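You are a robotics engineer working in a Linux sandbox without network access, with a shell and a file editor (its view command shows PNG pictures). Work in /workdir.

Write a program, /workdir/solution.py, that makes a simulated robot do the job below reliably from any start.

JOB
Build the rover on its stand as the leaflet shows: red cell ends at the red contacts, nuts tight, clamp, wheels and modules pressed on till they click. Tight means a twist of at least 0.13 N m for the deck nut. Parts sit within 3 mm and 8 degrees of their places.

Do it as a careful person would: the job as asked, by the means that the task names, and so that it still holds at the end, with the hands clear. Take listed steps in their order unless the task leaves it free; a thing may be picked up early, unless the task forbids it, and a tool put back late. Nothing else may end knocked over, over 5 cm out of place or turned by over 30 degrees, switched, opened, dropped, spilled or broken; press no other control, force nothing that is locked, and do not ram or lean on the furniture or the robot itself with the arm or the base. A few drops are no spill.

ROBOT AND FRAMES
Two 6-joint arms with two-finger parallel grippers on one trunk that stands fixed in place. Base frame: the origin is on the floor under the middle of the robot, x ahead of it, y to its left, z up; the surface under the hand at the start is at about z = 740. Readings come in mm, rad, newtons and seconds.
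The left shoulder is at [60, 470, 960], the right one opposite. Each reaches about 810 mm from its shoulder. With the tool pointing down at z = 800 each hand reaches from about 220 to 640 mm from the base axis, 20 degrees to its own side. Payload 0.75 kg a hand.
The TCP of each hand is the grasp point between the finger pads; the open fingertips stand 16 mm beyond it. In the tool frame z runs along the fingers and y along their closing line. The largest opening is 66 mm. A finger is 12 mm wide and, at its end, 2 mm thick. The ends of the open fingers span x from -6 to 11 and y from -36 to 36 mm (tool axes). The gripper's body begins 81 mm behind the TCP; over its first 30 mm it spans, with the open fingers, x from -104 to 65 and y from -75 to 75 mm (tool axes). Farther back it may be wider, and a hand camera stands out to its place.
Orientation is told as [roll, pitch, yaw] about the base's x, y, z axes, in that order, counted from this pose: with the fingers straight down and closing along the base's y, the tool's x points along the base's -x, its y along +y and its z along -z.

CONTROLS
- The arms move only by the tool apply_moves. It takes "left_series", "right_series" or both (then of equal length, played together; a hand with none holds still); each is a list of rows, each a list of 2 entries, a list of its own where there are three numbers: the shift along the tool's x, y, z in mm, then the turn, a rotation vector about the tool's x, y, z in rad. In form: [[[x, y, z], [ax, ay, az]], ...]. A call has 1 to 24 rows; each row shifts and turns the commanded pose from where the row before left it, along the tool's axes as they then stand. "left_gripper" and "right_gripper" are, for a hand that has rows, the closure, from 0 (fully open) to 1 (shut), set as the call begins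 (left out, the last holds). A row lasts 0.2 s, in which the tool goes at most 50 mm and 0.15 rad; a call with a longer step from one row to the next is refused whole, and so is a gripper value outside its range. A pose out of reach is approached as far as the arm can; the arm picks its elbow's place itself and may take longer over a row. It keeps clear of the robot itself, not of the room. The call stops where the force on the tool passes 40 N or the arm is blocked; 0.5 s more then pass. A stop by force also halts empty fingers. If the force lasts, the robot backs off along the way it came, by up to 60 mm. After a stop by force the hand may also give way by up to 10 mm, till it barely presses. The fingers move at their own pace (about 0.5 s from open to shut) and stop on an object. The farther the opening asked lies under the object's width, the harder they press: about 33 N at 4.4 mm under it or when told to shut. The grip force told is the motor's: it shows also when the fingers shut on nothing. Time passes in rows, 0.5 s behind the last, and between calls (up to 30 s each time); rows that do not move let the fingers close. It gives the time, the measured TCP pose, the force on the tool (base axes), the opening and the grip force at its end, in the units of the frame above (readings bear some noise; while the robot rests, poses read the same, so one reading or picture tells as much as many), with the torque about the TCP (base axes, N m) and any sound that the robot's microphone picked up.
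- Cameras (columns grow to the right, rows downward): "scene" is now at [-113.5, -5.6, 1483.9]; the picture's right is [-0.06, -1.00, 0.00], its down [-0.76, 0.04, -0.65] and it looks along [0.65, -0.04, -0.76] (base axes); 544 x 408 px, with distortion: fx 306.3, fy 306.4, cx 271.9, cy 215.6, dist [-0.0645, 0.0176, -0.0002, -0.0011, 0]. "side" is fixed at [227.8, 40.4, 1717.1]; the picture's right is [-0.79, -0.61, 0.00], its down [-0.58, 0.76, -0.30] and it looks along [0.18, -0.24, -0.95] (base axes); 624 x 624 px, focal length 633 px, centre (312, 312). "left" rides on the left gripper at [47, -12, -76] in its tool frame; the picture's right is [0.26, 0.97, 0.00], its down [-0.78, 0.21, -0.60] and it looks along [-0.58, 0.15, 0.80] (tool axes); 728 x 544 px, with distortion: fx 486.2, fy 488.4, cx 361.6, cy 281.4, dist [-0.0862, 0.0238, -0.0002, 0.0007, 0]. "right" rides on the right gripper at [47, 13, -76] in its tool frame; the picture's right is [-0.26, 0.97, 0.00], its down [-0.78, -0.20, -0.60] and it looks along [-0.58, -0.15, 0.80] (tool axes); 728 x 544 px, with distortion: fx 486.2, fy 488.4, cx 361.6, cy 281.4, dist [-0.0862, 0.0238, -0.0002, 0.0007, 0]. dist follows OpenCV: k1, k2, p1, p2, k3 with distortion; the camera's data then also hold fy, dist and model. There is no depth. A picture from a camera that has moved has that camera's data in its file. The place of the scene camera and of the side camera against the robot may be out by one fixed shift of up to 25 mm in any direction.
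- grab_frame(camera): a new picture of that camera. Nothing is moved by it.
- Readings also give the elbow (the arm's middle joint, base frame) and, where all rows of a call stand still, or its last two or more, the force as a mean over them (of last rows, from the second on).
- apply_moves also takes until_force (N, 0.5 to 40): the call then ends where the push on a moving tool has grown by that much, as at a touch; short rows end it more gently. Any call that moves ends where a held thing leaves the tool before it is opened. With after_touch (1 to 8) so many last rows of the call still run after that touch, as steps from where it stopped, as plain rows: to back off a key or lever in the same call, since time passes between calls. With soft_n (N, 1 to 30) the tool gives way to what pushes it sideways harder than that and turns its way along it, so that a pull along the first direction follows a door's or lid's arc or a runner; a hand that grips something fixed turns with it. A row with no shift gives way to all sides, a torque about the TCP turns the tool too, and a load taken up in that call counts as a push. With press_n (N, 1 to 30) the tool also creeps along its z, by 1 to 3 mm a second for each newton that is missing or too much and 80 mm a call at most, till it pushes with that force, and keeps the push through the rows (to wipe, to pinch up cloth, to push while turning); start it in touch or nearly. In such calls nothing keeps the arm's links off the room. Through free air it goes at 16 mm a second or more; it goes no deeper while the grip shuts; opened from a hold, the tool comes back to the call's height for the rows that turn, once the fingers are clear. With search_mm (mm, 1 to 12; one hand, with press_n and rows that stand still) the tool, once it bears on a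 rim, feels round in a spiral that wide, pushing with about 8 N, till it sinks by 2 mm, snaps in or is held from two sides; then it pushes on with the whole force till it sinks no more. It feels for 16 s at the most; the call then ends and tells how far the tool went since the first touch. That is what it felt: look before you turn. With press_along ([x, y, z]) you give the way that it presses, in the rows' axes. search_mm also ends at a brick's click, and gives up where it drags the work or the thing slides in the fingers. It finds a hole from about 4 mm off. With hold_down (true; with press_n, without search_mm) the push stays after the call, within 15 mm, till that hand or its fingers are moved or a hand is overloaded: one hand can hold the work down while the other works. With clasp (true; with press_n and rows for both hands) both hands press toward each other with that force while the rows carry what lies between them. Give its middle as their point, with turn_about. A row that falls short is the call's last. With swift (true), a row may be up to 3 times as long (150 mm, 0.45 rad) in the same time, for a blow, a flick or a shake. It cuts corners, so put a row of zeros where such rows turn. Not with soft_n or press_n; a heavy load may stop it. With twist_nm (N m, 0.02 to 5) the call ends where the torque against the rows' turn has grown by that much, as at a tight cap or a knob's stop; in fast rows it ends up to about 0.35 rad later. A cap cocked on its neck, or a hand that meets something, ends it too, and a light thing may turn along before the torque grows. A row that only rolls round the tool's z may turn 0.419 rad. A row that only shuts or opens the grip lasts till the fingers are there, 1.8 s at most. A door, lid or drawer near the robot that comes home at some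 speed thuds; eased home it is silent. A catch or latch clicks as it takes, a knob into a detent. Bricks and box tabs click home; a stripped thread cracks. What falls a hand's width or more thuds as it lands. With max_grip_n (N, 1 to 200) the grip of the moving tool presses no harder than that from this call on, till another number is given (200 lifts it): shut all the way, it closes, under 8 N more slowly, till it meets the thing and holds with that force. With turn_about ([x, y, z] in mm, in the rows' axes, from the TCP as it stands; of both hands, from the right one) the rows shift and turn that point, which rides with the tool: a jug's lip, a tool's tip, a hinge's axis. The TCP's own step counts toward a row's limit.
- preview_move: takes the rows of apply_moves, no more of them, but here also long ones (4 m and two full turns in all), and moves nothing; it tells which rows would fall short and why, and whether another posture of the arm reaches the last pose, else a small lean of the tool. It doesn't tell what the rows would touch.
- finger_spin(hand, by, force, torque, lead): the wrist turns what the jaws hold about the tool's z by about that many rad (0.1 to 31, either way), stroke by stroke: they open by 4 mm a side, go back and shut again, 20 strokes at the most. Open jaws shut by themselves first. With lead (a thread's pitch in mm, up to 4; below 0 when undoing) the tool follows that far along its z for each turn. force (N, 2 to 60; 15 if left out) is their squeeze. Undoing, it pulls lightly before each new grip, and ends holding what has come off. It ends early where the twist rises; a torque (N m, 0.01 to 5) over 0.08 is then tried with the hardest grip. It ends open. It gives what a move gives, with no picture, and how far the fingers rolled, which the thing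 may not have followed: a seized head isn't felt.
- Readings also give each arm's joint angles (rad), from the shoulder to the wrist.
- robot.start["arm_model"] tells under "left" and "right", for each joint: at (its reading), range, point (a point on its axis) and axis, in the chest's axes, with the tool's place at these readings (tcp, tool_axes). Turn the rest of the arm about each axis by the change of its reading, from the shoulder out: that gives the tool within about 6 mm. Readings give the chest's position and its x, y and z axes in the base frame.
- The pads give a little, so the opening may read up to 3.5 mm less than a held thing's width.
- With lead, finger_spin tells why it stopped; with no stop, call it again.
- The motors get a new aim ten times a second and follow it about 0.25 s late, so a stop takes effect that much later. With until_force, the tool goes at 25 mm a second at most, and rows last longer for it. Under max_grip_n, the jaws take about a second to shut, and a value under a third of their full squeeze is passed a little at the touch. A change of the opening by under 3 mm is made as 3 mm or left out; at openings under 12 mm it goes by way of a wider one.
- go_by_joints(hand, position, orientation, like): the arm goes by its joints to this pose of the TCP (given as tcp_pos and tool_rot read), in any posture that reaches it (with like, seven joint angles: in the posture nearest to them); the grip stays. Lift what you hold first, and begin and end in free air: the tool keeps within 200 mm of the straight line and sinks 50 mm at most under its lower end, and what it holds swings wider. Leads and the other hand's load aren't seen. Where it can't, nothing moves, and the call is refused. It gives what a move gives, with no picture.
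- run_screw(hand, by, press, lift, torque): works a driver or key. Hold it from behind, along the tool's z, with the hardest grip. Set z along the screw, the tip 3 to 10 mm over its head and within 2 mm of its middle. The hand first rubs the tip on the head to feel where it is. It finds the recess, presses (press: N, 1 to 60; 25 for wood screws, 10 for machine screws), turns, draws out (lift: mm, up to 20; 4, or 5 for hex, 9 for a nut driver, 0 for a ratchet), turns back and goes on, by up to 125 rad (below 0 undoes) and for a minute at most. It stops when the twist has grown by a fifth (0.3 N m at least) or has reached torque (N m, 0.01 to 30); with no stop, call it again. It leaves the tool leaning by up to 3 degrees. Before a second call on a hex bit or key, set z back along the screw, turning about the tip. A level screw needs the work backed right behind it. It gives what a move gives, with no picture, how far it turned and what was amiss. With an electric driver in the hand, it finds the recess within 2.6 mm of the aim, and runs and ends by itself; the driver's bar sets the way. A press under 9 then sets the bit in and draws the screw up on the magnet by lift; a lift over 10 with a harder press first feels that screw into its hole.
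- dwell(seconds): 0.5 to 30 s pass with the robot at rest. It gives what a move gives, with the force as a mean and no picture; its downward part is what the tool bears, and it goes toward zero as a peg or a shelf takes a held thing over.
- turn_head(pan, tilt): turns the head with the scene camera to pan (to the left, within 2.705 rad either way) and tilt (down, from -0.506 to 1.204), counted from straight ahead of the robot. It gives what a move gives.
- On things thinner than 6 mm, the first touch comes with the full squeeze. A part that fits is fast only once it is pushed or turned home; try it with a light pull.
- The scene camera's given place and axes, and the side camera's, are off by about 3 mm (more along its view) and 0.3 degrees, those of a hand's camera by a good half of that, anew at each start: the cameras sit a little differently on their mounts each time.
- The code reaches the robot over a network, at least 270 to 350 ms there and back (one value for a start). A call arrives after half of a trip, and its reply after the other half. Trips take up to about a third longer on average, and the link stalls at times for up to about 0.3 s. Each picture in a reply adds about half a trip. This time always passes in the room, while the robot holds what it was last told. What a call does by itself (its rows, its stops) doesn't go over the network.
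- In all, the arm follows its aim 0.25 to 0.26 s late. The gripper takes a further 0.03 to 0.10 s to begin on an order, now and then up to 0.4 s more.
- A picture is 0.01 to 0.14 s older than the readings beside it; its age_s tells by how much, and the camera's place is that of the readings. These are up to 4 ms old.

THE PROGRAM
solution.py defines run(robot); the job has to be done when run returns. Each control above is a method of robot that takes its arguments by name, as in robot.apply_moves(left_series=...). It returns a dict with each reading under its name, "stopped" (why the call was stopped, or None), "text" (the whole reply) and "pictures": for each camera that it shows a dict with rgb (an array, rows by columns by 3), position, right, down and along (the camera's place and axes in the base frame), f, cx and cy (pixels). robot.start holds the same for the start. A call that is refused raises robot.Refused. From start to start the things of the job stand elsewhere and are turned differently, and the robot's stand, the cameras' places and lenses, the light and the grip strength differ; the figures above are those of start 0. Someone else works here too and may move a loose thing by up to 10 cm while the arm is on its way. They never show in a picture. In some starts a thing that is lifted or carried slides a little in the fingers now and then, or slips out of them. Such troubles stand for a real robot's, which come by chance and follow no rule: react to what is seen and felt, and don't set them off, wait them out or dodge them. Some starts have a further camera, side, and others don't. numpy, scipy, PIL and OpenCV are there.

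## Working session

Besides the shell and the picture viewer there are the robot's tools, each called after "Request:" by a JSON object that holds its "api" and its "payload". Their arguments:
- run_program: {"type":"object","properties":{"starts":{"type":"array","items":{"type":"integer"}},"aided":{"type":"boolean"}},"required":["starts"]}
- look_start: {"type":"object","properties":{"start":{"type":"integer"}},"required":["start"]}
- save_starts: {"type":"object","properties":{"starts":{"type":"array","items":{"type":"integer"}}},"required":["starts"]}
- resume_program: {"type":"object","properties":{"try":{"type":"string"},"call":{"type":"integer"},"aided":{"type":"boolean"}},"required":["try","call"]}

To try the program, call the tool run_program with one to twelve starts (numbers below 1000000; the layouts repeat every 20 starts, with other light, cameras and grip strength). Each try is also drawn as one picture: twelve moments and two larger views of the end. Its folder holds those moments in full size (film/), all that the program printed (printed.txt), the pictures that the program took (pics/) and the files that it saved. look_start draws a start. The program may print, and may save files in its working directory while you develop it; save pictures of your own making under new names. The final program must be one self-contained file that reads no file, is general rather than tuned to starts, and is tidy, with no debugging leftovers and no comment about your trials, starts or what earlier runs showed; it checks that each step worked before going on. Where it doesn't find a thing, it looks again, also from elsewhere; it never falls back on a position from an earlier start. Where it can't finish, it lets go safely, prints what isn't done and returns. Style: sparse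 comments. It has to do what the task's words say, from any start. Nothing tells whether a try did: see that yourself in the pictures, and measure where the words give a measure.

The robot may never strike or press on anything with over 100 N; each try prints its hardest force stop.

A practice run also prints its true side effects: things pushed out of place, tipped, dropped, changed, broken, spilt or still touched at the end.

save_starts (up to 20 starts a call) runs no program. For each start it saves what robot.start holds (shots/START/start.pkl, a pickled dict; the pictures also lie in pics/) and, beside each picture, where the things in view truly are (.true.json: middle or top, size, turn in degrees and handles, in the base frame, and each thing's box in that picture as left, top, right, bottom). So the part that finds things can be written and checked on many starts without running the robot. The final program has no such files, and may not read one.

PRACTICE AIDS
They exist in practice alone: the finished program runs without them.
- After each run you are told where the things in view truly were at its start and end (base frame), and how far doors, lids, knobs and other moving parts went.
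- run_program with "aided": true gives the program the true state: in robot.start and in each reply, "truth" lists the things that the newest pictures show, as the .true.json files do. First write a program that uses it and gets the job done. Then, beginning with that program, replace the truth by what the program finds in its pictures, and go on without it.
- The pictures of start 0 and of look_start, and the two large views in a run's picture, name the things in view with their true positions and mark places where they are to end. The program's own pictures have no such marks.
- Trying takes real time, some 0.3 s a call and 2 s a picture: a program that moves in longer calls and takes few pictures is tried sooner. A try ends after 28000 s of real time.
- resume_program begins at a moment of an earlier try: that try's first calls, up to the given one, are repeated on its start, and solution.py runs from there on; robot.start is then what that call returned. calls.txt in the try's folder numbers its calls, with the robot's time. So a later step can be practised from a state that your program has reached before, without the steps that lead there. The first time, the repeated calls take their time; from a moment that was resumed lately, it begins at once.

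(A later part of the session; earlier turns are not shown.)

```bash
cd /workdir && cat src/g_plan.py && sed -n 95,319p src/f_world.py
```

```text
# ---------------------------------------------------------------- planning

PAD_X = 3.3
FINGER = np.array([[-81, -20, 20, 16, 36], [-60, -26, 33, 6, 29], [-45, -22, 27, 4.5, 24], [0, -7.5, 13.7, 0, 7.8],
                   [16, -2.4, 9, 0, 2]])
PALM = [((-21, 21), (-76, 76), (-112, -79)), ((-36, 32), (-36, 36), (-150, -104)), ((45, 65), (-23, 23), (-92, -73)),
        ((-114, -62), (-23, 23), (-143, -102)), ((-32, 32), (-32, 32), (-235, -150))]
DEPTHS = {6: 0., 10: .1, 13: .6, 15: 1.6}
HEADROOM = np.array([0, 1.2, 3, 4, 6, 12])
REGRASP, STRIDE = 4., PI / 28
Move = namedtuple('Move', 'hand grasp twist start end final')


def spaced(low, high, pitch):
    return np.linspace(low, high, int(np.ceil((high - low) / pitch)) + 1)


@lru_cache(maxsize=None)
def gripper(inner, outer):
    """Points on the gripper while it opens from one width to another, and the relief layer that each is tried on."""
    rows = []
    for z in (16, 13, 10, 6, 2, -2, -7, -12, -20, -28, -36, -45, -53, -60, -70, -80):
        x0, x1, y0, y1 = (np.interp(z, FINGER[:, 0], column) for column in FINGER.T[1:])
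        rows += [(x, side * y, z, 1 if z > -15 else 3) for x in spaced(x0, x1, 3.2 if z > -15 else 11)
                 for y in (y0 + inner / 2, y1 + outer / 2) for side in BOTH]
    for spans in PALM:
        P = np.array(list(itertools.product(*[spaced(*s, 22) for s in spans])))
        rows += [(*p, 4) for p in P[((P == P.min(0)) | (P == P.max(0))).sum(1) > 1]]
    rows = np.array(rows, np.float32)
    return rows[:, :3], rows[:, 3].astype(int)


@lru_cache(maxsize=None)
def jaws(width):
    """The ends of the two fingers, as stacks of boxes."""
    solids = []
    for z, side in itertools.product(range(-42, 16, 4), BOTH):
        x0, x1, y0, y1 = (np.interp(z, FINGER[:, 0], column) for column in FINGER.T[1:])
        solids += box((x0, x1), (side * (y0 + width / 2), side * (y1 + width / 2)), around(z, 2), BLACK)
    return Shape(solids)


def carried(tools, P):
    return P @ tools[:, :3, :3].transpose(0, 2, 1).astype(np.float32) + tools[:, None, :3, 3].astype(np.float32)


def crowding(relief, tools, inner, outer, roomy=0):
    """How deep the gripper, with its margins, dips into things at each tool pose; negative where it is clear."""
    P, layer = gripper(round(inner), round(outer))
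    dips = [np.zeros(0)]
    for first in range(0, len(tools), 500):
        X = carried(tools[first:first + 500], P)
        dips.append((relief.under(X, layer + roomy) + HEADROOM[layer + roomy] - X[..., 2]).max(1))
    return np.concatenate(dips)


def strain(hand, tools, spare=.03):
    """How awkward tool poses are for an arm; infinite out of its reach."""
    q, far = hand.arm.joints(inv(hand.base) @ tools)
    q = q - hand.bend(hand.arm.q)
    margin = np.minimum(q - LOW, HIGH - q)
    bent = q[:, 2] - CRANK
    cost = 1.5 * (np.maximum(.95 - bent, 0) / .4) ** 2 + .6 * (np.maximum(1 - margin / .25, 0) ** 2).sum(1)
    return np.where((margin.min(1) > spare) & (bent > .36 + 3 * spare) & (far > 250), cost, np.inf)


def sight(hand, tools):
    """The line from the camera to the fingertips."""
    return tools[..., :3, :3] @ unit(10 * EZ - hand.mount[:3, 3])


def gape(width, twist):
    """The least opening for a part that lies askew to the fingers by a twist."""
    return min(width + 5 + (5 + 44 * abs(twist) if twist else 0), WIDEST)


class Grasps:
    """All the ways to hold a kind of part: tool poses in its frame."""

    def __init__(self, kind):
        scene, rows = Scene([(kind.shape, np.eye(4))]), []
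        for n, (middle, closing, width) in enumerate(kind.pinches):
            tried = [(swing(EY, closing) @ rz(flip) @ ry(a), depth)
                     for flip in (0, PI) for a in np.arange(36) * PI / 18 for depth in DEPTHS]
            poses = np.array([pose(middle - R @ [PAD_X, 0, depth], R) for R, depth in tried])
            P, layer = gripper(round(width + 2), round(width + 6))
            gaps = [scene.distance(X, 5.) - 1.5 * (layer - 1) - .3 for X in carried(poses, P).astype(float)]
            rows += [(T, n, width, DEPTHS[depth]) for T, gap, (_, depth) in zip(poses, gaps, tried) if gap.min() > 0]
        self.poses, self.pinch, self.width, self.cost = (np.array(c) for c in zip(*rows))
        self.kind, self.middle = kind, np.array([kind.pinches[n][0] for n in self.pinch], float)
        self.weak = np.where(self.pinch < kind.firm, 0, np.inf)

    def costs(self, hand, T, relief=None, lift=30 * EZ, twist=0.):
        """The cost of each grasp on a part at T, and the like pose of the part that it is least for.

        Without a relief the part is taken to lie in the open. With a twist the fingers turn it as they close.
        """
        alike = self.kind.alike(T)
        a, g = np.nonzero(alike[:, 2, :3] @ self.poses[:, :3, 2].T < -.42)
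        pivots = alike[a, :3, 3] + np.einsum('nij,nj->ni', alike[a, :3, :3], self.middle[g])
        tools = spun(alike[a] @ self.poses[g], twist, pivots)
        cost = strain(hand, tools)
        for part in (.3, .6, 1) if twist else ():
            swept = carried(spun(alike[a], twist * part, pivots), self.kind.shape.points[::6])
            cost[(relief.under(swept, 2) > swept[..., 2] + 1.5).any(1)] = np.inf
        keep = cost < np.inf
        a, g, tools, cost = a[keep], g[keep], tools[keep], cost[keep]
        raised = tools.copy()
        raised[:, :3, 3] += lift
        cost = np.maximum(cost, .6 * strain(hand, raised)) + .5 * np.arccos(-tools[:, 2, 2].clip(-1, 1)) ** 2
        cost += np.arccos(-sight(hand, tools)[:, 2].clip(-1, 1)) ** 2 + 1.5 * tools[:, 2, 1] ** 2
        for width in np.unique(self.width[g]):
            k = np.flatnonzero((self.width[g] == width) & (cost < np.inf))
            if relief is None:
                P, layer = gripper(round(width), round(width + 6))
                rim = np.union1d(ConvexHull(P).vertices, np.flatnonzero(P[:, 2] == 16))
                low = (tools[k, 2, :3] @ P[rim].T + tools[k, 2, 3:] - HEADROOM[layer[rim]]).min(1)
                cost[k[low < apply(T, self.kind.shape.hull)[:, 2].min()]] = np.inf
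            else:
                clear = crowding(relief, tools[k], width, gape(width, twist)) < 0
                cost[k[~clear]] = np.inf
                cost[k[clear]] += np.clip(crowding(relief, tools[k[clear]], width, width + 9, 1) / 4, 0, 1)
        table = np.full((len(alike), len(self.poses)), np.inf)
        table[a, g] = cost
        return table.min(0), alike[table.argmin(0)]


grasps_of = lru_cache(maxsize=None)(Grasps)


def parking_spots(relief, kind, handy_for, most=7):
    """Empty spots of the mat, well apart, that lie near all of some points."""
    P = np.array([(x, y, 0.) for x in np.arange(-121, 120, 8) for y in np.arange(-336, 337, 8)])
    ring = np.array([(r * np.cos(a), r * np.sin(a), 0) for r in spaced(0, min(kind.size, 30), 6) for a in np.arange(24) * PI / 12])
    P = P[np.all([np.abs(relief.under(P[:, None] + ring, layer)).max(1) < .5 for layer in (0, 2)], 0)]
    cost = np.max([norm(P - point) for point in handy_for], 0)
    cost += relief.under(P[:, None] + unit(ring) * (kind.size + 20), 3).mean(1) * 4
    spots = []
    while len(spots) < most and (cost < np.inf).any():
        spots.append(P[cost.argmin()])
        cost = np.where(norm(P - spots[-1]) < 50 + 12 * len(spots), np.inf, cost)
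    return spots


def laid(relief, kind, spot, turns):
    """The poses, of some turns, in which a part lies on a spot of the mat with room all round it."""
    poses = [relief.dropped(kind.shape, pose(spot, R)) for R in turns]
    return [T for T in poses if max(np.abs(relief.under(apply(T, kind.shape.points), k)).max() for k in (0, 3)) < .5]


def plan_carry(hands, relief, kind, start, goal, lift, shunned=()):
    """The first move of the cheapest chain of grasps that takes a part to its goal.

    The clamp, being slender, may be taken askew where it can't be taken otherwise.
    """
    grasps = grasps_of(kind)

    def row(T, *more):
        costs, poses = zip(*[grasps.costs(hand, T, *more) for hand in hands])
        return np.concatenate(costs), np.concatenate(poses)
    own = np.tile(grasps.cost, len(hands))
    last, goals = row(goal, relief, lift)
    last += np.tile(grasps.weak, len(hands))
    twists = np.array([0, .25, -.25, .45, -.45, .65, -.65, .85, -.85] if kind is CLAMP else [0.])
    first, starts = (np.array(c) for c in zip(*[row(start, relief, 30 * EZ, twist) for twist in twists]))
    first += (4 * (twists != 0) + 3 * np.abs(twists))[:, None]
    twists, starts, first = twists[first.argmin(0)], starts[first.argmin(0), np.arange(len(own))], first.min(0) + own
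    turns = (starts @ np.tile(grasps.poses, (len(hands), 1, 1)))[:, :3, :3]
    for tool in shunned:
        first += 2 * np.exp(6 * ((turns * tool[:3, :3]).sum((1, 2)) - 3))
    if max(first.min(), last.min()) == np.inf:
        return None
    stops, fees = [], []
    if (first + last).min() > first.min() + last.min() + REGRASP + 1:
        spots = parking_spots(relief, kind, [hand.shoulder for hand in hands])
        for spot, (n, rest) in itertools.product(spots, enumerate(kind.rests)):
            yaws = np.arange(1 if kind.round and abs(rest[2]) > .99 else 18) * PI / 9
            stops += laid(relief, kind, spot, [rz(yaw) @ swing(rest, EZ) for yaw in yaws])
            fees += [REGRASP + .7 * n] * (len(stops) - len(fees))
    table, checked = np.array([row(T)[0] for T in stops]).reshape(len(stops), len(own)), {}
    while True:
        onward, stop_for, next_grasp = last, np.full(len(own), -1), None
        for _ in range(3 * bool(stops)):
            next_grasp = (table + own + onward).argmin(1)
            through = table + ((table + own + onward).min(1) + fees)[:, None]
            stop_for = np.where(through.min(0) < last, through.argmin(0), -1)
            onward = np.minimum(through.min(0), last)
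        k = (first + onward).argmin()
        if (first + onward)[k] == np.inf:
            return None
        chain = [stop_for[k]]
        while chain[-1] >= 0 and len(chain) < 4:
            chain.append(stop_for[next_grasp[chain[-1]]])
        fresh = [s for s in chain if s >= 0 and s not in checked]
        if not fresh:
            break
        for s in fresh:
            table[s], checked[s] = row(stops[s], relief)
    hand, g = divmod(k, len(grasps.poses))
    plan_carry.note = (first + onward)[k], len(chain) - 1
    return Move(hands[hand], g, twists[k], starts[k], goals[k] if chain[0] < 0 else checked[chain[0]][k], chain[0] < 0)


def plan_stroke(hands, relief, centre):
    """The hand, and the tool poses about a nut's centre, of the best clockwise stroke."""
    options, count = [], round(2 * PI / STRIDE)
    for hand, tilt, side, dip in itertools.product(hands, np.arange(0, 1.15, .1), BOTH, (4.2, 2.3)):
        R = ry(side * tilt) @ DOWN
        grip = pose((2.4 * np.sin(tilt) - dip) * EZ - R @ [PAD_X - side * min(11 * tilt, PAD_X), 0, 16], R)
        tools = np.array([pose(centre, rz(-a)) @ grip for a in np.arange(count) * STRIDE])
        cost = strain(hand, tools)
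        cost[crowding(relief, tools, 22, 29) > 0] = np.inf
        q = hand.arm.joints(inv(hand.base) @ tools)[0]
        open_ = (cost < np.inf) & (np.abs(q - np.roll(q, 1, 0)).max(1) < .45)
        for first in np.flatnonzero(open_ & ~np.roll(open_, 1)):
            k = (first + np.arange(np.argmin(np.roll(open_, -first)))) % count
            if len(k) > 3:
                options.append((2.5 / (len(k) - 1) / STRIDE + 2 * tilt + .3 * cost[k].mean() - .1 * side - .3 * dip, hand,
                                pose(-centre) @ tools[k]))
    if not options:
        raise Trouble('no way to turn a nut')
    return min(options, key=lambda o: o[0])[1:]


LOOKS = np.array([rz(lean) @ ry(tilt) @ rz(roll - lean) @ DOWN for tilt in np.arange(5) * .22
                  for lean in np.arange(16 if tilt else 1) * PI / 8 for roll in np.arange(12) * PI / 6])


def plan_look(hands, relief, point, distance, along=-EZ):
    """The hand and the tool pose that show a point best from a distance."""
    options = []
    for hand in hands:
        tools = np.tile(np.eye(4), (len(LOOKS), 1, 1))
        aim = apply(hand.mount, np.array([0, .07, 1]) * distance)
        tools[:, :3, :3], tools[:, :3, 3] = LOOKS, point - LOOKS @ aim
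        cost = strain(hand, tools) + 5 * np.arccos((LOOKS @ hand.mount[:3, 2] @ unit(along)).clip(-1, 1)) ** 2
        cost += .15 * np.abs(hand.arm.joints(inv(hand.base) @ tools)[0] - hand.arm.q).max(1)
        k = np.flatnonzero(cost < np.inf)
        cost[k[crowding(relief, tools[k], WIDEST, WIDEST, 1) > -15]] = np.inf
        options.append((cost.min(), hand, tools[cost.argmin()]))
    cost, hand, tool = min(options, key=lambda o: o[0])
    if cost == np.inf:
        raise Trouble('no pose to look from')
    return hand, tool


def plan_route(hand, relief, goal):
    """Joint angles to pass on the way to a tool pose, clear of everything."""
    def raised(T, height):
        inward = unit((hand.shoulder - T[:3, 3]) * [1, 1, 0])
        tools = np.array([shifted(T, height * EZ + pull * inward) for pull in (0, .3 * height, .7 * height, height)])
        return [hand.joints(T) for T in tools[strain(hand, tools) < np.inf][:1]] if height else []

    def dip(path):
        q = np.vstack([np.linspace(a, b, 2 + int(np.abs(b - a) @ LEVER / 18)) for a, b in zip(path, path[1:])])
        tools = np.array([hand.tool(k) for k in q])
        dips = np.array([crowding(relief, tools, hand.arm.width, hand.arm.width, roomy) for roomy in (0, 1)])
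        if hand.load:
            X = carried(tools, apply(hand.grip, hand.load.kind.shape.points[::4]))
            dips = np.maximum(dips, [(relief.under(X, layer) - X[..., 2]).max(1) for layer in (0, 3)])
        from_ends = [norm(tools[:, :3, 3] - tools[k, :3, 3]) + 60 * norm(q - q[k]) for k in (0, -1)]
        allowed = np.max([np.maximum(dips[:, [k]] + 1.5 - .25 * d, -14) for k, d in zip((0, -1), from_ends)], 0)
        return (dips - allowed).max()
    here, end, tried = hand.tool(), hand.joints(goal), []
    for up, down in sorted(itertools.product((0, 35, 80, 150), repeat=2), key=sum):
        path = [*raised(here, up), *raised(goal, down), end]
        tried.append((dip([hand.arm.q, *path]), path))
        if tried[-1][0] < 0:
            return path
    for via in (hand.idle, (hand.idle + end) / 2):
        path = [*raised(here, 80), via, *raised(goal, 80), end]
        tried.append((dip([hand.arm.q, *path]), path))
    depth, path = min(tried, key=lambda t: t[0])
    if depth > 10:
        raise Trouble('no clear way for the arm')
    return path
        """The level motion of the table against the station since the anchor (joint angles, camera pose) was set."""
        now, then = self.tool(self.anchor[0]) @ self.mount, self.anchor[1]
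        turn = rz(heading((now @ inv(then))[:, 0]))
        return pose((now[:3, 3] - turn @ then[:3, 3]) * [1, 1, 0], turn)

    def unsettle(self, shift):
        """Allows for the station having slid."""
        self.cov[:6, :6] += sliding(shift, 200)


@lru_cache(maxsize=60)
def heights(shape, placed):
    """Lowest corner and cells of a placed shape's height map, at 1 mm."""
    T = np.frombuffer(placed).reshape(4, 4)
    P, scene = apply(T, shape.hull), Scene([(shape, T)])
    low = np.maximum(np.floor(P[:, :2].min(0)), Relief.CORNER).astype(int)
    size = np.maximum(np.minimum(np.ceil(P[:, :2].max(0)) + 1, Relief.CORNER + Relief.SIZE).astype(int) - low, 1)
    cells, eye = np.c_[np.indices(size).reshape(2, -1).T + low, np.zeros(size.prod())], np.array([0, 0, 1e6])
    z = []
    for chunk in np.array_split(unit(cells - eye), 1 + len(cells) // 8000):
        reach, which, _ = scene.cast(eye, chunk)
        z.append(np.where(which >= 0, eye[2] + reach * chunk[:, 2], TABLE_Z))
    return low - Relief.CORNER, np.concatenate(z).reshape(size).astype(np.float32)


class Relief:
    """The height of the highest thing over each spot of the bench, and within some distances of it."""
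    CORNER, SIZE = np.array([-380, -600]), np.array([720, 1200])
    WIDENED = (0, 1, 3, 6, 11, 17)

    def __init__(self, bodies):
        z = np.full(self.SIZE, TABLE_Z, np.float32)
        for shape, T in bodies:
            (i, j), patch = heights(shape, T.tobytes())
            window = z[i:i + patch.shape[0], j:j + patch.shape[1]]
            np.maximum(window, patch[:window.shape[0], :window.shape[1]], out=window)
        layers = [z]
        for r in np.diff(self.WIDENED):
            layers.append(cv2.dilate(layers[-1], (norm(np.indices((2 * r + 1,) * 2).T - r) < r + .3).astype(np.uint8)))
        self.layers = np.array(layers)

    def under(self, P, layer=0):
        i, j = (np.clip((P[..., k] - self.CORNER[k] + .5).astype(int), 0, self.SIZE[k] - 1) for k in (0, 1))
        return self.layers[layer, i, j]

    def dropped(self, shape, T):
        P = apply(T, shape.points)
        return shifted(T, EZ * (self.under(P) - P[:, 2]).max())


class Part:
    def __init__(self, kind, T, views=()):
        self.kind, self.T, self.views = kind, T, list(views)
        self.merit = self.weight = 0.
        self.seat = None

    @property
    def body(self):
        return self.kind.shape, self.T


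def world_spread(T, shift, turn):
    """Covariance, in a pose's own axes, of shifts and turns along the station's axes."""
    A = adjoint(pose(R=T[:3, :3].T))
    return A @ spread(shift, turn) @ A.T


class Finder:
    """Finds loose parts in pictures: by colour, then by colour patterns, then by edges."""
    CELL, LEAST, FAINT = 4, .2, .09

    def __init__(self):
        self.table, self.ground = ORIGIN, Relief([(STATION, ORIGIN)])

    @property
    def fixed(self):
        return [(MAT, ORIGIN), (TABLE, self.table), (STAND, ORIGIN)]

    def prepare(self, view, bodies):
        """Evens out a picture's light, and notes how well the known things explain it."""
        size = view.free.shape[1] // self.CELL, view.free.shape[0] // self.CELL
        uv = np.indices(size).T.reshape(-1, 2) * self.CELL + (self.CELL - 1) / 2
        scene, rays = Scene(self.fixed + bodies), view.rays(uv)
        reach, which, normal = scene.cast(view.T[:3, 3], rays)
        expected = tones(shaded(scene, which, normal)).reshape(*size[::-1], 3)
        seen = tones(cv2.resize(view.rgb, size, interpolation=cv2.INTER_AREA))
        view.spots = (view.T[:3, 3] + rays * reach[:, None]).reshape(expected.shape).astype(np.float32)
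        x, y, z = np.moveaxis(apply(inv(self.table), view.spots), -1, 0)
        inside = ((x > -198) | (np.abs(z) < 1)) & (np.abs(y) < 455) & (x < 150 + 45 * (y < -250))
        view.inside = inside & view.shows(uv).reshape(inside.shape)
        plain = view.inside & (normal[:, 2] > .9).reshape(inside.shape) & (expected[..., 0] > 4.3)
        light = np.median((seen - expected)[plain], 0) * np.ones_like(seen) if plain.any() else 0 * seen
        for blur in (40, 14):
            weight = (plain * np.exp(-2 * misfit(seen - light, expected)))[..., None].astype(np.float32)
            smooth = cv2.GaussianBlur(np.dstack([(seen - expected - light) * weight, weight]), (0, 0), blur)
            light = light + smooth[..., :3] / (smooth[..., 3:] + .02)
        gain = np.exp(-light @ np.linalg.inv(TONES).T).astype(np.float32)
        view.gain, view.coarse = gain, tones(cv2.resize(view.rgb, size, interpolation=cv2.INTER_AREA) * gain)
        near = [np.roll(expected, shift, axis) for shift in (-1, 0, 1) for axis in (0, 1)]
        odd = (np.min([misfit(view.coarse, e, .045, .3, .09) for e in near], 0) * view.inside).astype(np.float32)
        view.unexplained = cv2.morphologyEx(np.minimum(odd, 2.5), cv2.MORPH_OPEN, np.ones((3, 3)))

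    def explain(self, view, part):
        uv = view.project(apply(part.T, part.kind.shape.hull)) / self.CELL
        hull = cv2.convexHull(np.clip(uv, -999, 999).astype(np.int32))
        cv2.fillConvexPoly(view.unexplained, hull, 0)
        cv2.polylines(view.unexplained, [hull], True, 0, 3)

    def evidence(self, view, P, expected):
        """How much better the given tones explain a picture at some points than the known things do."""
        uv = view.project(P)
        small = (uv + .5) / self.CELL - .5
        gain = sample(view.gain, small)
        unlike = unlikeness(tones(sample(view.rgb, uv) * gain), expected, 240 * gain)
        return np.maximum(sample(view.unexplained, small) - unlike, -.8) * view.shows(uv)

    def hints(self, kind, view):
        """Strengths and places of the patches that have a kind's colour."""
        like = np.min([unlikeness(view.coarse, np.array(kind.colour) * f, 240 * view.gain) for f in (1, .6)], 0)
        gain = np.maximum(view.unexplained - like, -.3) * view.inside
        width = kind.girth * view.focal[0] / self.CELL / max(view.T[2, 3], 100)
        gain = cv2.GaussianBlur(gain.astype(np.float32), (0, 0), width * .3)
        peaks = (gain == cv2.dilate(gain, np.ones((int(width) | 1,) * 2))) & (gain > .2) & view.inside
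        P = view.spots[peaks]
        up = view.T[:3, 3] - P
        return zip(gain[peaks], P + up / up[:, 2:] * min(kind.girth * .6, 18))

    def guesses(self, kind, view, place):
        """The resting poses near a place whose colours suit a picture best."""
        eye, found = view.T[:3, 3], []
        grid = np.c_[np.indices((5, 5)).reshape(2, -1).T - 2, np.zeros(25)] * kind.size
        leans = [np.eye(3)]
        for out, edge in ((EX, MAT_X[1]), (-EX, -MAT_X[0]), (EY, MAT_Y), (-EY, MAT_Y)):
            if -6 < place @ out - edge < kind.size + 4:
                leans += [rotation(np.cross(EZ, out) * a) for a in (.35, .7) if a * kind.girth < 18]
        for (n, rest), lean in itertools.product(enumerate(kind.rests), leans):
            for yaw in np.arange(1 if kind.round and abs(rest[2]) > .99 else 24) * PI / 12:
                if n and lean[2, 2] < 1 and kind.rests[n][2] < .99:
                    break
                T = pose(place, lean @ rz(yaw) @ swing(rest, EZ))
                for _ in range(2):
                    T = self.ground.dropped(kind.shape, T)
                    T = pose(eye + (place - eye) * (T[2, 3] - eye[2]) / (place[2] - eye[2]), T[:3, :3])
                P, expected, area = skin(kind.shape, T, eye, 13)
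                shift = np.zeros(3)
                for pitch in (.35, .12, .04)[:2 + (kind.size > 40)]:
                    score = self.evidence(view, P + (shift + grid * pitch)[:, None], expected).sum(1) * area
                    shift = shift + grid[score.argmax()] * pitch
                found.append((score.max() * (1 - .05 * n), n, shifted(T, shift)))
        found.sort(key=lambda f: -f[0])
        chosen = []
        for score, n, T in found:
            if score > .6 * found[0][0] and all(kind.off(T, other)[1] > .33 for _, other in chosen):
                if sum(m == n for m, _ in chosen) < 3:
                    chosen.append((n, self.ground.dropped(kind.shape, T)))
        return chosen[:6]

    def settle(self, kind, T, views, bodies, shift=3., turn=.15):
        """Fits a lying part; one that may lie flat is taken to."""
        others = self.fixed + bodies
        loose = Fit(kind.shape, T, spread(shift, turn), views, others, most=400)
        flat = kind.levelled(loose.T)
        sunk = self.ground.dropped(kind.shape, flat)
        lies = abs(sunk[2, 3] - flat[2, 3]) < 3 + 3 * (len(views) == 1)
        if lies:
            eye = views[-1].T[:3, 3]
            flat[:3, 3] = eye + (flat[:3, 3] - eye) * (sunk[2, 3] - eye[2]) / (flat[2, 3] - eye[2])
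        tight = Fit(kind.shape, flat, world_spread(flat, [1.5, 1.5, .15 if lies else 2], [.003, .003, .1]), views,
                    others, most=400)
        return tight if tight.score > .9 * loose.score - 3 else loose

    def showing(self, kind, T, views, most=3):
        """The views that show a pose best, from different sides."""
        P = apply(T, kind.shape.hull)
        worth = {v: v.shows(v.project(P)).mean() ** 2 / norm(v.T[:3, 3] - T[:3, 3]) for v in views
                 if v.shows(v.project(P)).mean() > .4}
        chosen = []
        while worth and len(chosen) < most:
            chosen.append(max(worth, key=worth.get))
            sight = chosen[-1].T[:3, 3] - T[:3, 3]
            worth = {v: w * min(1, angle(v.T[:3, 3] - T[:3, 3], sight) / .4) for v, w in worth.items() if v not in chosen}
        return chosen[::-1]

    def rate(self, kind, fit, views):
        """A part as fitted, with how well its edges and colours agree with the pictures."""
        skins = [skin(kind.shape, fit.T, v.T[:3, 3], 24) for v in views]
        gains = [self.evidence(v, P, expected) for v, (P, expected, _) in zip(views, skins)]
        part, gain = Part(kind, fit.T, views), np.concatenate(gains)
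        part.merit = fit.share * np.clip(gain.sum() / max(np.count_nonzero(gain), 1), 0, 1.5) * (fit.count > 20)
        part.weight = fit.share ** 2 * sum(g.sum() * s[2] for g, s in zip(gains, skins)) / len(views) * (fit.count > 20)
        return part

    def identify(self, kind, view, place, views, bodies):
        """The likeliest part of a kind near a place."""
        best, used = Part(kind, pose(place)), []
        while view not in used and len(used) < 2:
            used.append(view)
            for n, T in self.guesses(kind, view, place):
                chosen = self.showing(kind, T, views) or [view]
                part = self.rate(kind, self.settle(kind, T, chosen, bodies), chosen)
                part.weight *= 1 - .05 * n
                best = max(best, part, key=lambda p: p.weight)
            if best.merit > self.LEAST:
                place = apply(best.T, (kind.shape.hull.min(0) + kind.shape.hull.max(0)) / 2)
                view = ([v for v in best.views if v not in used] or [view])[-1]
        return best

    def search(self, kind, count, views, bodies, least, tries=5):
        """Up to so many parts of a kind that the known things don't account for."""
        hints = sorted([(s, P, v) for v in views for s, P in self.hints(kind, v)], key=lambda h: -h[0])
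        tried, found, parts = [], [], []
        known = [Part(kind, T) for shape, T in bodies if shape is kind.shape]
        for strength, place, view in hints:
            sure = [p for p in found if p.merit > .6]
            if len(sure) >= count or len(tried) >= count + tries:
                break
            if all(norm(place - p.T[:3, 3]) > kind.size + 3 for p in sure + known) and sum(norm(place - p) < 14 for p in tried) < 2:
                tried.append(place)
                found.append(self.identify(kind, view, place, views, bodies))
        for part in sorted([p for p in found if p.merit > least], key=lambda p: -p.merit):
            if len(parts) < count and all(norm(part.T[:3, 3] - p.T[:3, 3]) > .9 * kind.girth for p in parts + known):
                parts.append(part)
                for view in views:
                    self.explain(view, part)
        return parts
```

```bash
cd /workdir && grep -n "SURROUNDS" -A6 src/e_kit.py | head -30; sed -n 1,95p src/f_world.py; cat o.sh; cat tmp/ins.py
```

```text
134:SURROUNDS = Shape([(BOX, np.array([165., 0, TABLE_Z]) + ry(.3) @ [80, 0, 170], ry(.3), np.array([80., 250, 170]), WHITE)]
135-                  + box((168, 330), (255, 600), (TABLE_Z, 45), DARK) + box((200, 330), (-600, -255), (TABLE_Z, 45), DARK))
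136-
137-BODY = Kind('chassis', CHASSIS, BLUE, [EZ], [((*at, 33), EX, 4.7) for at in STUDS[2:]])
138-MOTOR = Kind('motor', Shape(box((-26, 14), (-10, 10), (-11, 11), YELLOW) + rod((0, 0), (-17.3, -8), 4.9, YELLOW, 'y')
139-                            + rod((0, 0), (-27.8, -16), 3, WHITE, 'y'),
140-                            rod((0, 0), (-42.3, -26), 9.9, STEEL, 'x') + rod((0, 0), (-46.2, -42.3), 9.9, DARK, 'x'), 1.2),


# ---------------------------------------------------------------- what is known of the bench

FINGER_HULLS = ([(x, y, 19.5) for x in (-3, 7.5) for y in (0, 2)] + [(x, y, -45) for x in (-17, 19.5) for y in (3, 32)],
                [(x, y, z) for x, z in ((18, -31), (41.5, -64), (-20, -62), (-15, -31)) for y in (3, 40)])


class Hand:
    """An arm as it truly stands in the station's frame.

    A Kalman filter learns from the arm's pictures where its base stands, how its camera is mounted, and how its
    joints differ from their readings: by an offset, by the load and by the angle. The rest is a passing error.
    Where the fingers meet is learnt from the parts that they hold.
    """
    BASE, PASSING, MOUNT, OFFSET, LOAD, GAIN = range(6)
    MIDDLE = np.array([0, .8, 1, 0, 1.3, 0])
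    REST = spread(.15, .0008)

    def __init__(self, arm, picture, base):
        self.arm, self.side, self.base = arm, arm.side, base
        self.told_mount = inv(arm.tool(arm.q)) @ View(picture).T
        self.errors, self.seen_at, self.meetings, self.centre = np.zeros((6, 6)), arm.q, [0.], ORIGIN
        self.cov = block_diag(spread([15, 15, 6], [.008, .008, .03]), self.REST, spread([1.2, 1.2, 1.8], .003),
                              spread(.02, .045), spread(.002, .002), spread(.002, .002))
        self.load = self.grip = self.first_grip = self.pinch = self.anchor = None
        self.idle = arm.joints(pose([270, 440 * arm.side, 1030], DOWN))[0]

    def bend(self, q):
        e = self.errors
        return e[self.OFFSET] + e[self.LOAD] * self.arm.weight_torque(q) + e[self.GAIN] * (q - self.MIDDLE)

    def tool(self, q=None):
        q = self.arm.q if q is None else q
        return self.base @ self.arm.tool(q + self.bend(q)) @ step(self.errors[self.PASSING]) @ self.centre

    @property
    def mount(self):
        return inv(self.centre) @ self.told_mount @ step(self.errors[self.MOUNT])

    def joints(self, T):
        ideal = self.arm.joints(inv(self.base) @ T @ inv(step(self.errors[self.PASSING]) @ self.centre))[0]
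        return ideal - self.bend(ideal - self.bend(ideal))

    def recentre(self, aside):
        self.meetings.append(self.centre[1, 3] + aside)
        self.centre = pose(np.median(self.meetings) * EY)

    @property
    def shoulder(self):
        return apply(self.base, self.arm.shoulder)

    @property
    def held(self):
        return self.tool() @ self.grip

    def view(self, picture):
        view = View(picture)
        q = self.arm.q = self.arm.joints(view.T @ inv(self.told_mount))[0]
        keep = np.exp(-np.abs(q - self.seen_at) @ LEVER / 150)
        fade = np.repeat([1, keep, 1, 1, 1, 1], 6)
        self.errors[self.PASSING] *= keep
        self.cov *= np.outer(fade, fade)
        self.cov[6:12, 6:12] += (1.1 - keep ** 2) * self.REST
        view.T, self.seen_at = self.tool() @ self.mount, q
        for hull, side in itertools.product(FINGER_HULLS, BOTH):
            P = (np.array(hull) + [0, self.arm.width / 2, 0]) * [1, side, 1]
            P = (P[:, None, None] + (P[:, None] - P[:, None, None]) * np.linspace(0, 1, 8)[:, None]).reshape(-1, 3)
            outline_ = cv2.convexHull(np.clip(view.pixel(apply(inv(self.mount), P)), -9000, 9000).astype(np.int32))
            cv2.fillConvexPoly(view.free, outline_, 0)
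            cv2.polylines(view.free, [outline_], True, 0, 14)
        return view

    def effects(self):
        """How each error moves the station as the camera sees it."""
        q, tool = self.arm.q, self.tool()
        J = adjoint(self.base) @ self.arm.jacobian(q + self.bend(q), np.zeros(3))
        return -np.hstack([np.eye(6), adjoint(tool), adjoint(tool @ self.mount), J,
                           J * self.arm.weight_torque(q), J * (q - self.MIDDLE)])

    def doubt(self):
        H = self.effects()
        return H @ self.cov @ H.T

    def learn(self, view, station, info):
        H, S = self.effects(), self.doubt()
        gain, camera = self.cov @ H.T @ np.linalg.inv(S), inv(station) @ view.T
        self.cov -= gain @ (S - np.linalg.inv(np.linalg.inv(S) + info)) @ gain.T
        for _ in range(3):
            self.errors += (gain @ change(np.eye(4), self.tool() @ self.mount @ inv(camera))).reshape(6, 6)
            self.base, self.errors[self.BASE] = step(self.errors[self.BASE]) @ self.base, 0
        view.T = self.tool() @ self.mount

    def drift(self):
        """The level motion of the table against the station since the anchor (joint angles, camera pose) was set."""
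#!/bin/sh
# o.sh RUN [extra grep -v patterns]
r=$1; shift
d=/workdir/runs/$r; [ -d $d ] || d=$(ls -d $d* | head -1)
cat $d/out.txt | grep -v -e review -e sides -e "   look" "$@" | sed 's/np.float64//g; s/array//g; s/  */ /g' | cut -c1-${W:-200}
import re,glob,sys,collections
tot=collections.defaultdict(list)
for d in sorted(glob.glob('/workdir/runs/%s*'%sys.argv[1])):
    kind=None; ev=[]; start=None
    def flush():
        if kind and ev:
            tot[kind].append(ev.count('t'))
            s=''.join(ev); s=re.sub('t+',lambda m:'t%d'%len(m.group()),s)
            if ev.count('t')>16 or s.count('[')>1 or (s.count('[')==0) or (kind in('clamp','wheel','controller','driver','sounder','range') and '[T' not in s): print(d[-3:],start,kind,s[:150])
    for l in open(d+'/out.txt'):
        w=l.split()
        if len(w)<3: continue
        if w[1]=='plan' and ('True' in l or 'False' in l): flush(); kind=w[2]; ev=[]; start=w[0]
        elif w[1]=='to': ev.append('t')
        elif w[1]=='seated': ev.append('[%s%.1f]'%(w[2][0],float(re.findall(r'-?\d+\.\d*',l.replace('float64',''))[0])))
        elif w[1]=='TROUBLE' and ev: ev.append('!')
    flush()
for k,v in tot.items(): print(k,len(v),'steps med %d max %d'%(sorted(v)[len(v)//2],max(v)))
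```

```bash
cd /workdir && python3 tmp/ins.py 034; grep -c TROUBLE runs/034*/out.txt; grep -h TROUBLE runs/034*/out.txt | cut -c5- | sed 's/^ //' | sort | uniq -c | sort -rn
```

```text
201 103 motor t19[F1.8]t5[F1.1]
201 193 wheel t21[T-0.5]
201 1202 controller t11[T0.3]![T0.2]
202 162 clamp t67
202 348 wheel t19[T-1.9]
202 499 cell t10[F2.3]t6[F0.7]
202 1350 driver t23[F1.5]t10[F9.6]t48[F3.2]t10[F1.5]t6[T-0.9]
203 131 clamp t67!!!!!!!!!!!!
205 188 wheel t18[T-2.2]
205 392 spacer t9[F1.8]t2[F1.8]
209 179 wheel t19[T-1.2]
210 192 motor t26[F0.0]!
210 320 wheel t17[T-2.6]
210 435 cell t13[F1.9]t2[F3.1]
210 1025 nut t5[F2.1]t3[F4.1]t6[F4.1]t1[F-0.4]
210 1311 range t19[T-0.1]
211 102 motor t13[F1.8]t5[F0.5]
211 1132 driver t19[T0.0]t7[T-1.1]
212 169 wheel t21[T-1.7]
212 500 deck t6[F1.9]t4[F0.8]
216 37 motor t10[F1.7]t2[F0.2]
216 144 wheel t18[T-1.5]
216 352 spacer t10[F1.9]t2[F1.5]
216 1185 range t22[T-0.5]
217 101 clamp t26[T-0.1]
217 152 wheel t20[T0.1]
217 1279 range t17[F10.8][F17.5]t17[T-1.6]
218 354 wheel t20[T-0.9]
218 399 wheel t17[T-0.6]
218 436 cell t12[F2.0]t5[F0.2]
218 566 spacer t13[F3.3]t1[F2.9]
218 1312 driver t39[T-0.5]
218 1452 sounder t9[T-0.1]t4[T-1.1]
218 1531 range t19[T-0.2]!
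219 71 motor t23[F0.9]
219 154 wheel t18[T-0.8]
219 265 cell t11[F2.0]t5[F1.2]
219 451 spacer t17[F1.0]
219 1683 driver t26[T0.1]
219 1789 range t22[T0.2]
motor 24 steps med 12 max 26
clamp 13 steps med 14 max 67
wheel 22 steps med 17 max 21
cell 22 steps med 11 max 17
spacer 44 steps med 9 max 17
deck 11 steps med 9 max 13
nut 47 steps med 5 max 15
controller 10 steps med 12 max 14
driver 10 steps med 14 max 97
sounder 10 steps med 12 max 15
range 10 steps med 19 max 34
runs/034_start201/out.txt:3
runs/034_start202/out.txt:3
runs/034_start203/out.txt:12
runs/034_start205/out.txt:13
runs/034_start209/out.txt:2
runs/034_start210/out.txt:1
runs/034_start211/out.txt:0
runs/034_start212/out.txt:1
runs/034_start216/out.txt:0
runs/034_start217/out.txt:3
runs/034_start218/out.txt:2
runs/034_start219/out.txt:8
     12 TROUBLE no nut is to be seen
     11 TROUBLE no clamp is to be seen
      4 TROUBLE the right arm has not got where it was sent
      4 TROUBLE the nut was not where it should be
      3 TROUBLE the nut lay otherwise
      3 TROUBLE the motor was not where it should be
      2 TROUBLE the spacer was not where it should be
      1 TROUBLE the fingers came off the nut
      1 TROUBLE the driver was not where it should be
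      1 TROUBLE the clamp was not where it should be
      1 TROUBLE the clamp lay otherwise
      1 TROUBLE the cell was not where it should be
      1 TROUBLE stopped in row 5 (right hand): the held thing left the tool; the commanded pose is now the measured one
      1 TROUBLE stopped in row 4 (left hand): the held thing left the tool; the commanded pose is now the measured one
      1 TROUBLE stopped in row 4 (left hand): the force on the tool passed its limit at 48 N (the readings are from after the stop); the commanded pose is now the measured one
      1 TROUBLE stopped in row 23 (right hand): the held thing left the tool; the commanded pose is now the measured one
```

```bash
cd /workdir && cat src/d_arm.py
```

```text
# ---------------------------------------------------------------- arms

UPPER_ARM, CRANK = np.hypot(60, 300), np.arctan2(60, 300)
FOREARM, HAND, STRETCH, WIDEST = 300., 199.7, 592., 66.
LOW = np.array([-2.4, -1.5, .2, -2.6, .22, -2.95])
HIGH = np.array([2.4, 1.215, 2.6, 2.6, 2.15, 2.95])
STIFFNESS = np.array([250., 280., 220., 65., 75., 65.])
SAG = np.array([0, .0026, .0023, .005, .005, 0])
IDLE_PLAY = np.array([.0025, .001, .0005, .003, .004, .004])
SHIFT_NOISE, TURN_NOISE = .3, .0025
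LEVER = np.array([550., 550., 350., 200., 200., 60.])
STILL = [[0., 0., 0.], [0., 0., 0.]]


class Arm:
    """One arm in terms of its own readings.

    Friction lets each joint rest anywhere in a band around its command. The middle and the width of that band
    are learnt while the arm moves, and commands are led ahead by them.
    """

    def __init__(self, rig, side):
        self.rig, self.side, self.name = rig, side, 'left' if side > 0 else 'right'
        self.shoulder = np.array([60., 470. * side, 960.])
        self.signs = np.array([-side, 1, 1, -side, 1, -side])
        self.band = np.repeat([0., 1.], 6)
        self.doubt = np.diag(np.repeat([.003, .2], 6)) ** 2
        self.aim = self.q = self.width = self.torque = self.force = None
        self.lost, self.lean = True, None

    def links(self, q):
        """Tool pose, and a point and the axis of each joint."""
        waist = rz(q[0])
        fore = waist @ ry(q[1] + q[2])
        rolled = fore @ rz(q[3])
        R = rolled @ ry(q[4]) @ rz(q[5])
        elbow = self.shoulder + waist @ ry(q[1] + CRANK)[:, 2] * UPPER_ARM
        wrist = elbow + fore[:, 2] * FOREARM
        return (pose(wrist + R[:, 2] * HAND, R), np.array([self.shoulder] * 2 + [elbow] + [wrist] * 3),
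                np.array([EZ, waist[:, 1], waist[:, 1], fore[:, 2], rolled[:, 1], R[:, 2]]))

    def tool(self, q):
        return self.links(q)[0]

    def jacobian(self, q, point=None):
        T, points, axes = self.links(q)
        return np.c_[np.cross(axes, (T[:3, 3] if point is None else point) - points), axes].T

    def weight_torque(self, q):
        T, points, axes = self.links(q)
        middles = np.array([points[1:3].mean(0), points[2:4].mean(0), T[:3, 3] - 110 * T[:3, 2]])
        carried = np.array([[0, 0, 0], [1, 1, 1], [0, 1, 1], [0, 0, 1], [0, 0, 1], [0, 0, 0]]) * [7.8, 5.9, 8.8]
        return np.einsum('jm,jmi,ji->j', carried, np.cross(middles - points[:, None], -EZ), axes) / 1000

    def joints(self, T):
        """Joint angles for tool poses, and how far the wrist then is from the shoulder."""
        w = T[..., :3, 3] - T[..., :3, 2] * HAND - self.shoulder
        far = norm(w)
        bend = np.arccos(np.clip((far ** 2 - UPPER_ARM ** 2 - FOREARM ** 2) / (2 * UPPER_ARM * FOREARM), -1, 1))
        q1 = np.arctan2(w[..., 1], w[..., 0])
        q2 = np.arctan2(norm(w[..., :2]), w[..., 2]) - CRANK - np.arctan2(
            FOREARM * np.sin(bend), UPPER_ARM + FOREARM * np.cos(bend))
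        pitch = q2 + bend + CRANK
        out, across = np.stack([np.cos(q1), np.sin(q1), 0 * q1], -1), np.stack([-np.sin(q1), np.cos(q1), 0 * q1], -1)
        c, s = np.cos(pitch)[..., None], np.sin(pitch)[..., None]
        M = np.stack([out * c - EZ * s, across, out * s + EZ * c], -2) @ T[..., :3, :3]
        return np.stack([q1, q2, bend + CRANK, np.arctan2(M[..., 1, 2], M[..., 0, 2]),
                         np.arccos(np.clip(M[..., 2, 2], -1, 1)), np.arctan2(M[..., 2, 1], -M[..., 2, 0])], -1), far

    def read(self, reply):
        def get(key):
            return np.array(reply[self.name + '_' + key], float)
        q = get('joint angles')[[0, 1, 3, 4, 5, 6]] * self.signs
        T, J = self.tool(q), self.jacobian(q)
        told = Rotation.from_euler('xyz', get('tool_rot')).as_matrix() @ DOWN
        miss = np.r_[get('tcp_pos') - T[:3, 3], rotvec(told @ T[:3, :3].T)]
        trust = J.T / np.repeat([.1, .0007], 3) ** 2
        self.q = q + np.linalg.solve(trust @ J + np.eye(6) / .0006 ** 2, trust @ miss)
        self.force, self.width = get('force'), float(get('gripper_width'))
        self.torque = J.T @ np.r_[self.force / 1000, get('moment')]

    def play(self, q, band=None):
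        """How far the joints sag from their commands, and the half widths of their bands."""
        band = self.band if band is None else band
        load = self.weight_torque(q)
        return load * SAG + band[..., :6], (np.abs(load) * .0021 + IDLE_PLAY) * band[..., 6:]

    def order_for(self, q, way=0):
        """The command that brings the joints to q when they move in the given ways (0: keeps them there)."""
        sag, half = self.play(q)
        return q - sag + way * half

    def scatter(self, shift, turn):
        """Covariance of the joints for a scatter of the tool's pose."""
        back = np.linalg.inv(self.jacobian(self.q))
        return back @ spread(shift, turn) @ back.T

    def learn(self, before, turned):
        sag, half = self.play(self.q)
        moved, off = self.q - before, self.q - self.command - sag
        travel = np.abs(moved) @ LEVER
        self.doubt[:6, :6] += np.diag(IDLE_PLAY + half / 3) ** 2 * min(.06 + travel / 400, .4) ** 2
        self.doubt[:6, :6] += self.scatter(.05, TURN_NOISE * 1.3 * turned)
        self.doubt[6:, 6:] += np.eye(6) * (.01 + min(travel / 4000, .05)) ** 2
        slid = (np.abs(moved) > .0016) & (moved * off < .3 * half * np.abs(moved))
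        way = np.where(slid, np.sign(moved), -np.sign(off))
        used = slid | (np.abs(off) > half)
        H = np.c_[np.eye(6), np.diag(-way * half / self.band[6:])][used]
        noise = (self.scatter(SHIFT_NOISE, 0) + np.eye(6) * .0006 ** 2)[used][:, used]
        gain = self.doubt @ H.T @ np.linalg.inv(H @ self.doubt @ H.T + noise)
        self.band += gain @ (off + way * half)[used]
        self.doubt -= gain @ H @ self.doubt
        self.band[6:] = np.clip(self.band[6:], .4, 1.8)

    @property
    def command(self):
        return self.joints(self.aim)[0]

    @property
    def lag(self):
        return np.abs(self.command - self.order_for(self.q)).max()

    @property
    def astray(self):
        return self.lost or self.lag > .06

    def resume(self):
        """Sets the command anew; in free air only."""
        order = self.order_for(self.q)
        self.aim, self.lost = self.tool(order), False
        self.rig.call('go_by_joints', hand=self.name, position=self.aim[:3, 3].tolist(),
                      orientation=Rotation.from_matrix(self.aim[:3, :3] @ DOWN).as_euler('xyz').tolist(),
                      like=np.insert(order * self.signs, 2, 0).tolist())

    def rows(self, orders, pace):
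        """Rows of apply_moves that lead through the given commands, each with the pose commanded at its end."""
        rows, aim, q = [], self.aim, self.command
        for goal in orders:
            goal = np.clip(goal, LOW - .06, HIGH + [.1, .004, .1, .1, .04, .08])
            whole, count = change(aim, self.tool(goal)), 1
            straight = norm(whole[3:]) < 1e-5 and norm(whole[:3]) < 40
            while True:
                poses = [aim @ step(whole * f) if straight else self.tool(q + (goal - q) * f)
                         for f in np.linspace(0, 1, count + 1)]
                steps = np.array([change(a, b) for a, b in zip(poses, poses[1:])])
                over = max(norm(steps[:, :3]).max() / pace, norm(steps[:, 3:]).max() / .145)
                if over <= 1:
                    break
                count = max(count + 1, int(count * over))
            for T in poses[1:]:
                d = change(aim, T)
                d = np.r_[d[:3].round(1), d[3:].round(4) * (not straight)]
                aim = aim @ step(d)
                rows.append(([d[:3].tolist(), d[3:].tolist()], aim))
            q = goal
        return rows

    def play_rows(self, rows, wait=0, width=None, **options):
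        """Plays rows; first, the fingers may be given so many rows to take up a width."""
        rows, self.lean = [(STILL, self.aim)] * wait + rows, None
        if width is not None:
            options[self.name + '_gripper'] = float(np.clip(1 - width / WIDEST, 0, 1))
        for first in range(0, len(rows), 24):
            series, aims = zip(*rows[first:first + 24])
            reply = self.rig.call('apply_moves', **{self.name + '_series': list(series)}, **options)
            self.aim = aims[-1]
            if reply['stopped']:
                self.aim, self.lost = self.tool(self.q), True
                raise Stopped(reply['stopped'])

    def send(self, orders, pace=40., **options):
        self.play_rows(self.rows(orders, pace), **options)

    def slide(self, path, pace=40., **options):
        """Moves the joints along a path, making up for their friction."""
        before = [self.q, *path]
        orders = [self.order_for(b, np.clip((b - a) * 250, -1, 1)) for a, b in zip(before, path)]
        self.send(orders, pace, **options)

    def nudge(self, q, point, weights, free, force):
        """Makes a small move to q. The weights (base axes) tell which errors count at a point of the tool.

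        Aims scatter, and more so when they turn. So commands are tried on the friction model first.
        With a force, the command then leans on so that the point pushes with it.
        """
        rng, before = np.random.default_rng(0), self.q
        J, wanted = self.jacobian(before, apply(self.tool(before), point)), q - before
        sag, half = self.play(before, rng.multivariate_normal(self.band, self.doubt, 24))
        kept = self.aim if self.lean is None else self.tool(self.command - self.lean)
        led = self.tool(self.order_for(before + wanted, np.clip(wanted * 400, -1, 1)))
        options = []
        for turned, aim in enumerate((shifted(kept, J[:3] @ wanted), led)):
            order = self.joints(aim)[0]
            back = np.linalg.inv(self.jacobian(order))
            noise = rng.normal(size=(24, 6)) * np.repeat([SHIFT_NOISE, TURN_NOISE * 1.4 * turned], 3)
            rest, d = order + sag + (noise - noise.mean(0)) @ back.T, np.zeros(3)
            for width in (2.5, 1.2, .5, .2):
                tries = d + rng.normal(size=(200, 3)) * width * np.linspace(0, 1, 200)[:, None] ** .3
                middle = rest + (tries @ back[:, :3].T)[:, None]
                miss = (np.clip(before, middle - half, middle + half) - before - wanted) @ (weights @ J).T
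                cost = (miss ** 2).sum(2).mean(1) + .002 * (tries ** 2).sum(1)
                d = tries[cost.argmin()]
            options.append((cost.min() + .06 * turned, turned, shifted(aim, d)))
        _, turned, aim = min(options, key=lambda o: o[0])
        lean = J[:3].T @ force / 1000 / STIFFNESS
        self.send([self.joints(aim)[0] + lean], 2.5)
        self.lean = lean if lean.any() else None
        if free:
            self.learn(before, turned)

    def ease(self, force=0 * EZ, **options):
        """Stops pushing, but for a force."""
        self.send([self.order_for(self.q) + self.jacobian(self.q)[:3].T @ force / 1000 / STIFFNESS], 4., **options)

    def open_to(self, width, wait=3, **options):
        self.play_rows([], wait, width, **options)


class Rig:
    """The robot, with the latest readings of both arms and the catches heard to take (1) or to let go (-1)."""

    def __init__(self, robot):
        self.robot, self.catches = robot, []
        self.arms = Arm(self, 1), Arm(self, -1)
        for arm in self.arms:
            arm.read(robot.start)

    def ask(self, control, **arguments):
        try:
            reply = getattr(self.robot, control)(**arguments)
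        except self.robot.Refused as why:
            raise Trouble(f'{control} was refused: {why}')
        heard = reply['text'].lower().partition('heard:')[2].partition('\n')[0]
        self.catches += [-1 if sound == 'pop' else 1 for sound in re.findall('snap|click|pop', heard)]
        return reply

    def call(self, control, **arguments):
        reply = self.ask(control, **arguments)
        for arm in self.arms:
            arm.read(reply)
        return reply

    def picture(self, camera):
        return self.ask('grab_frame', camera=camera)['pictures'][camera]
```

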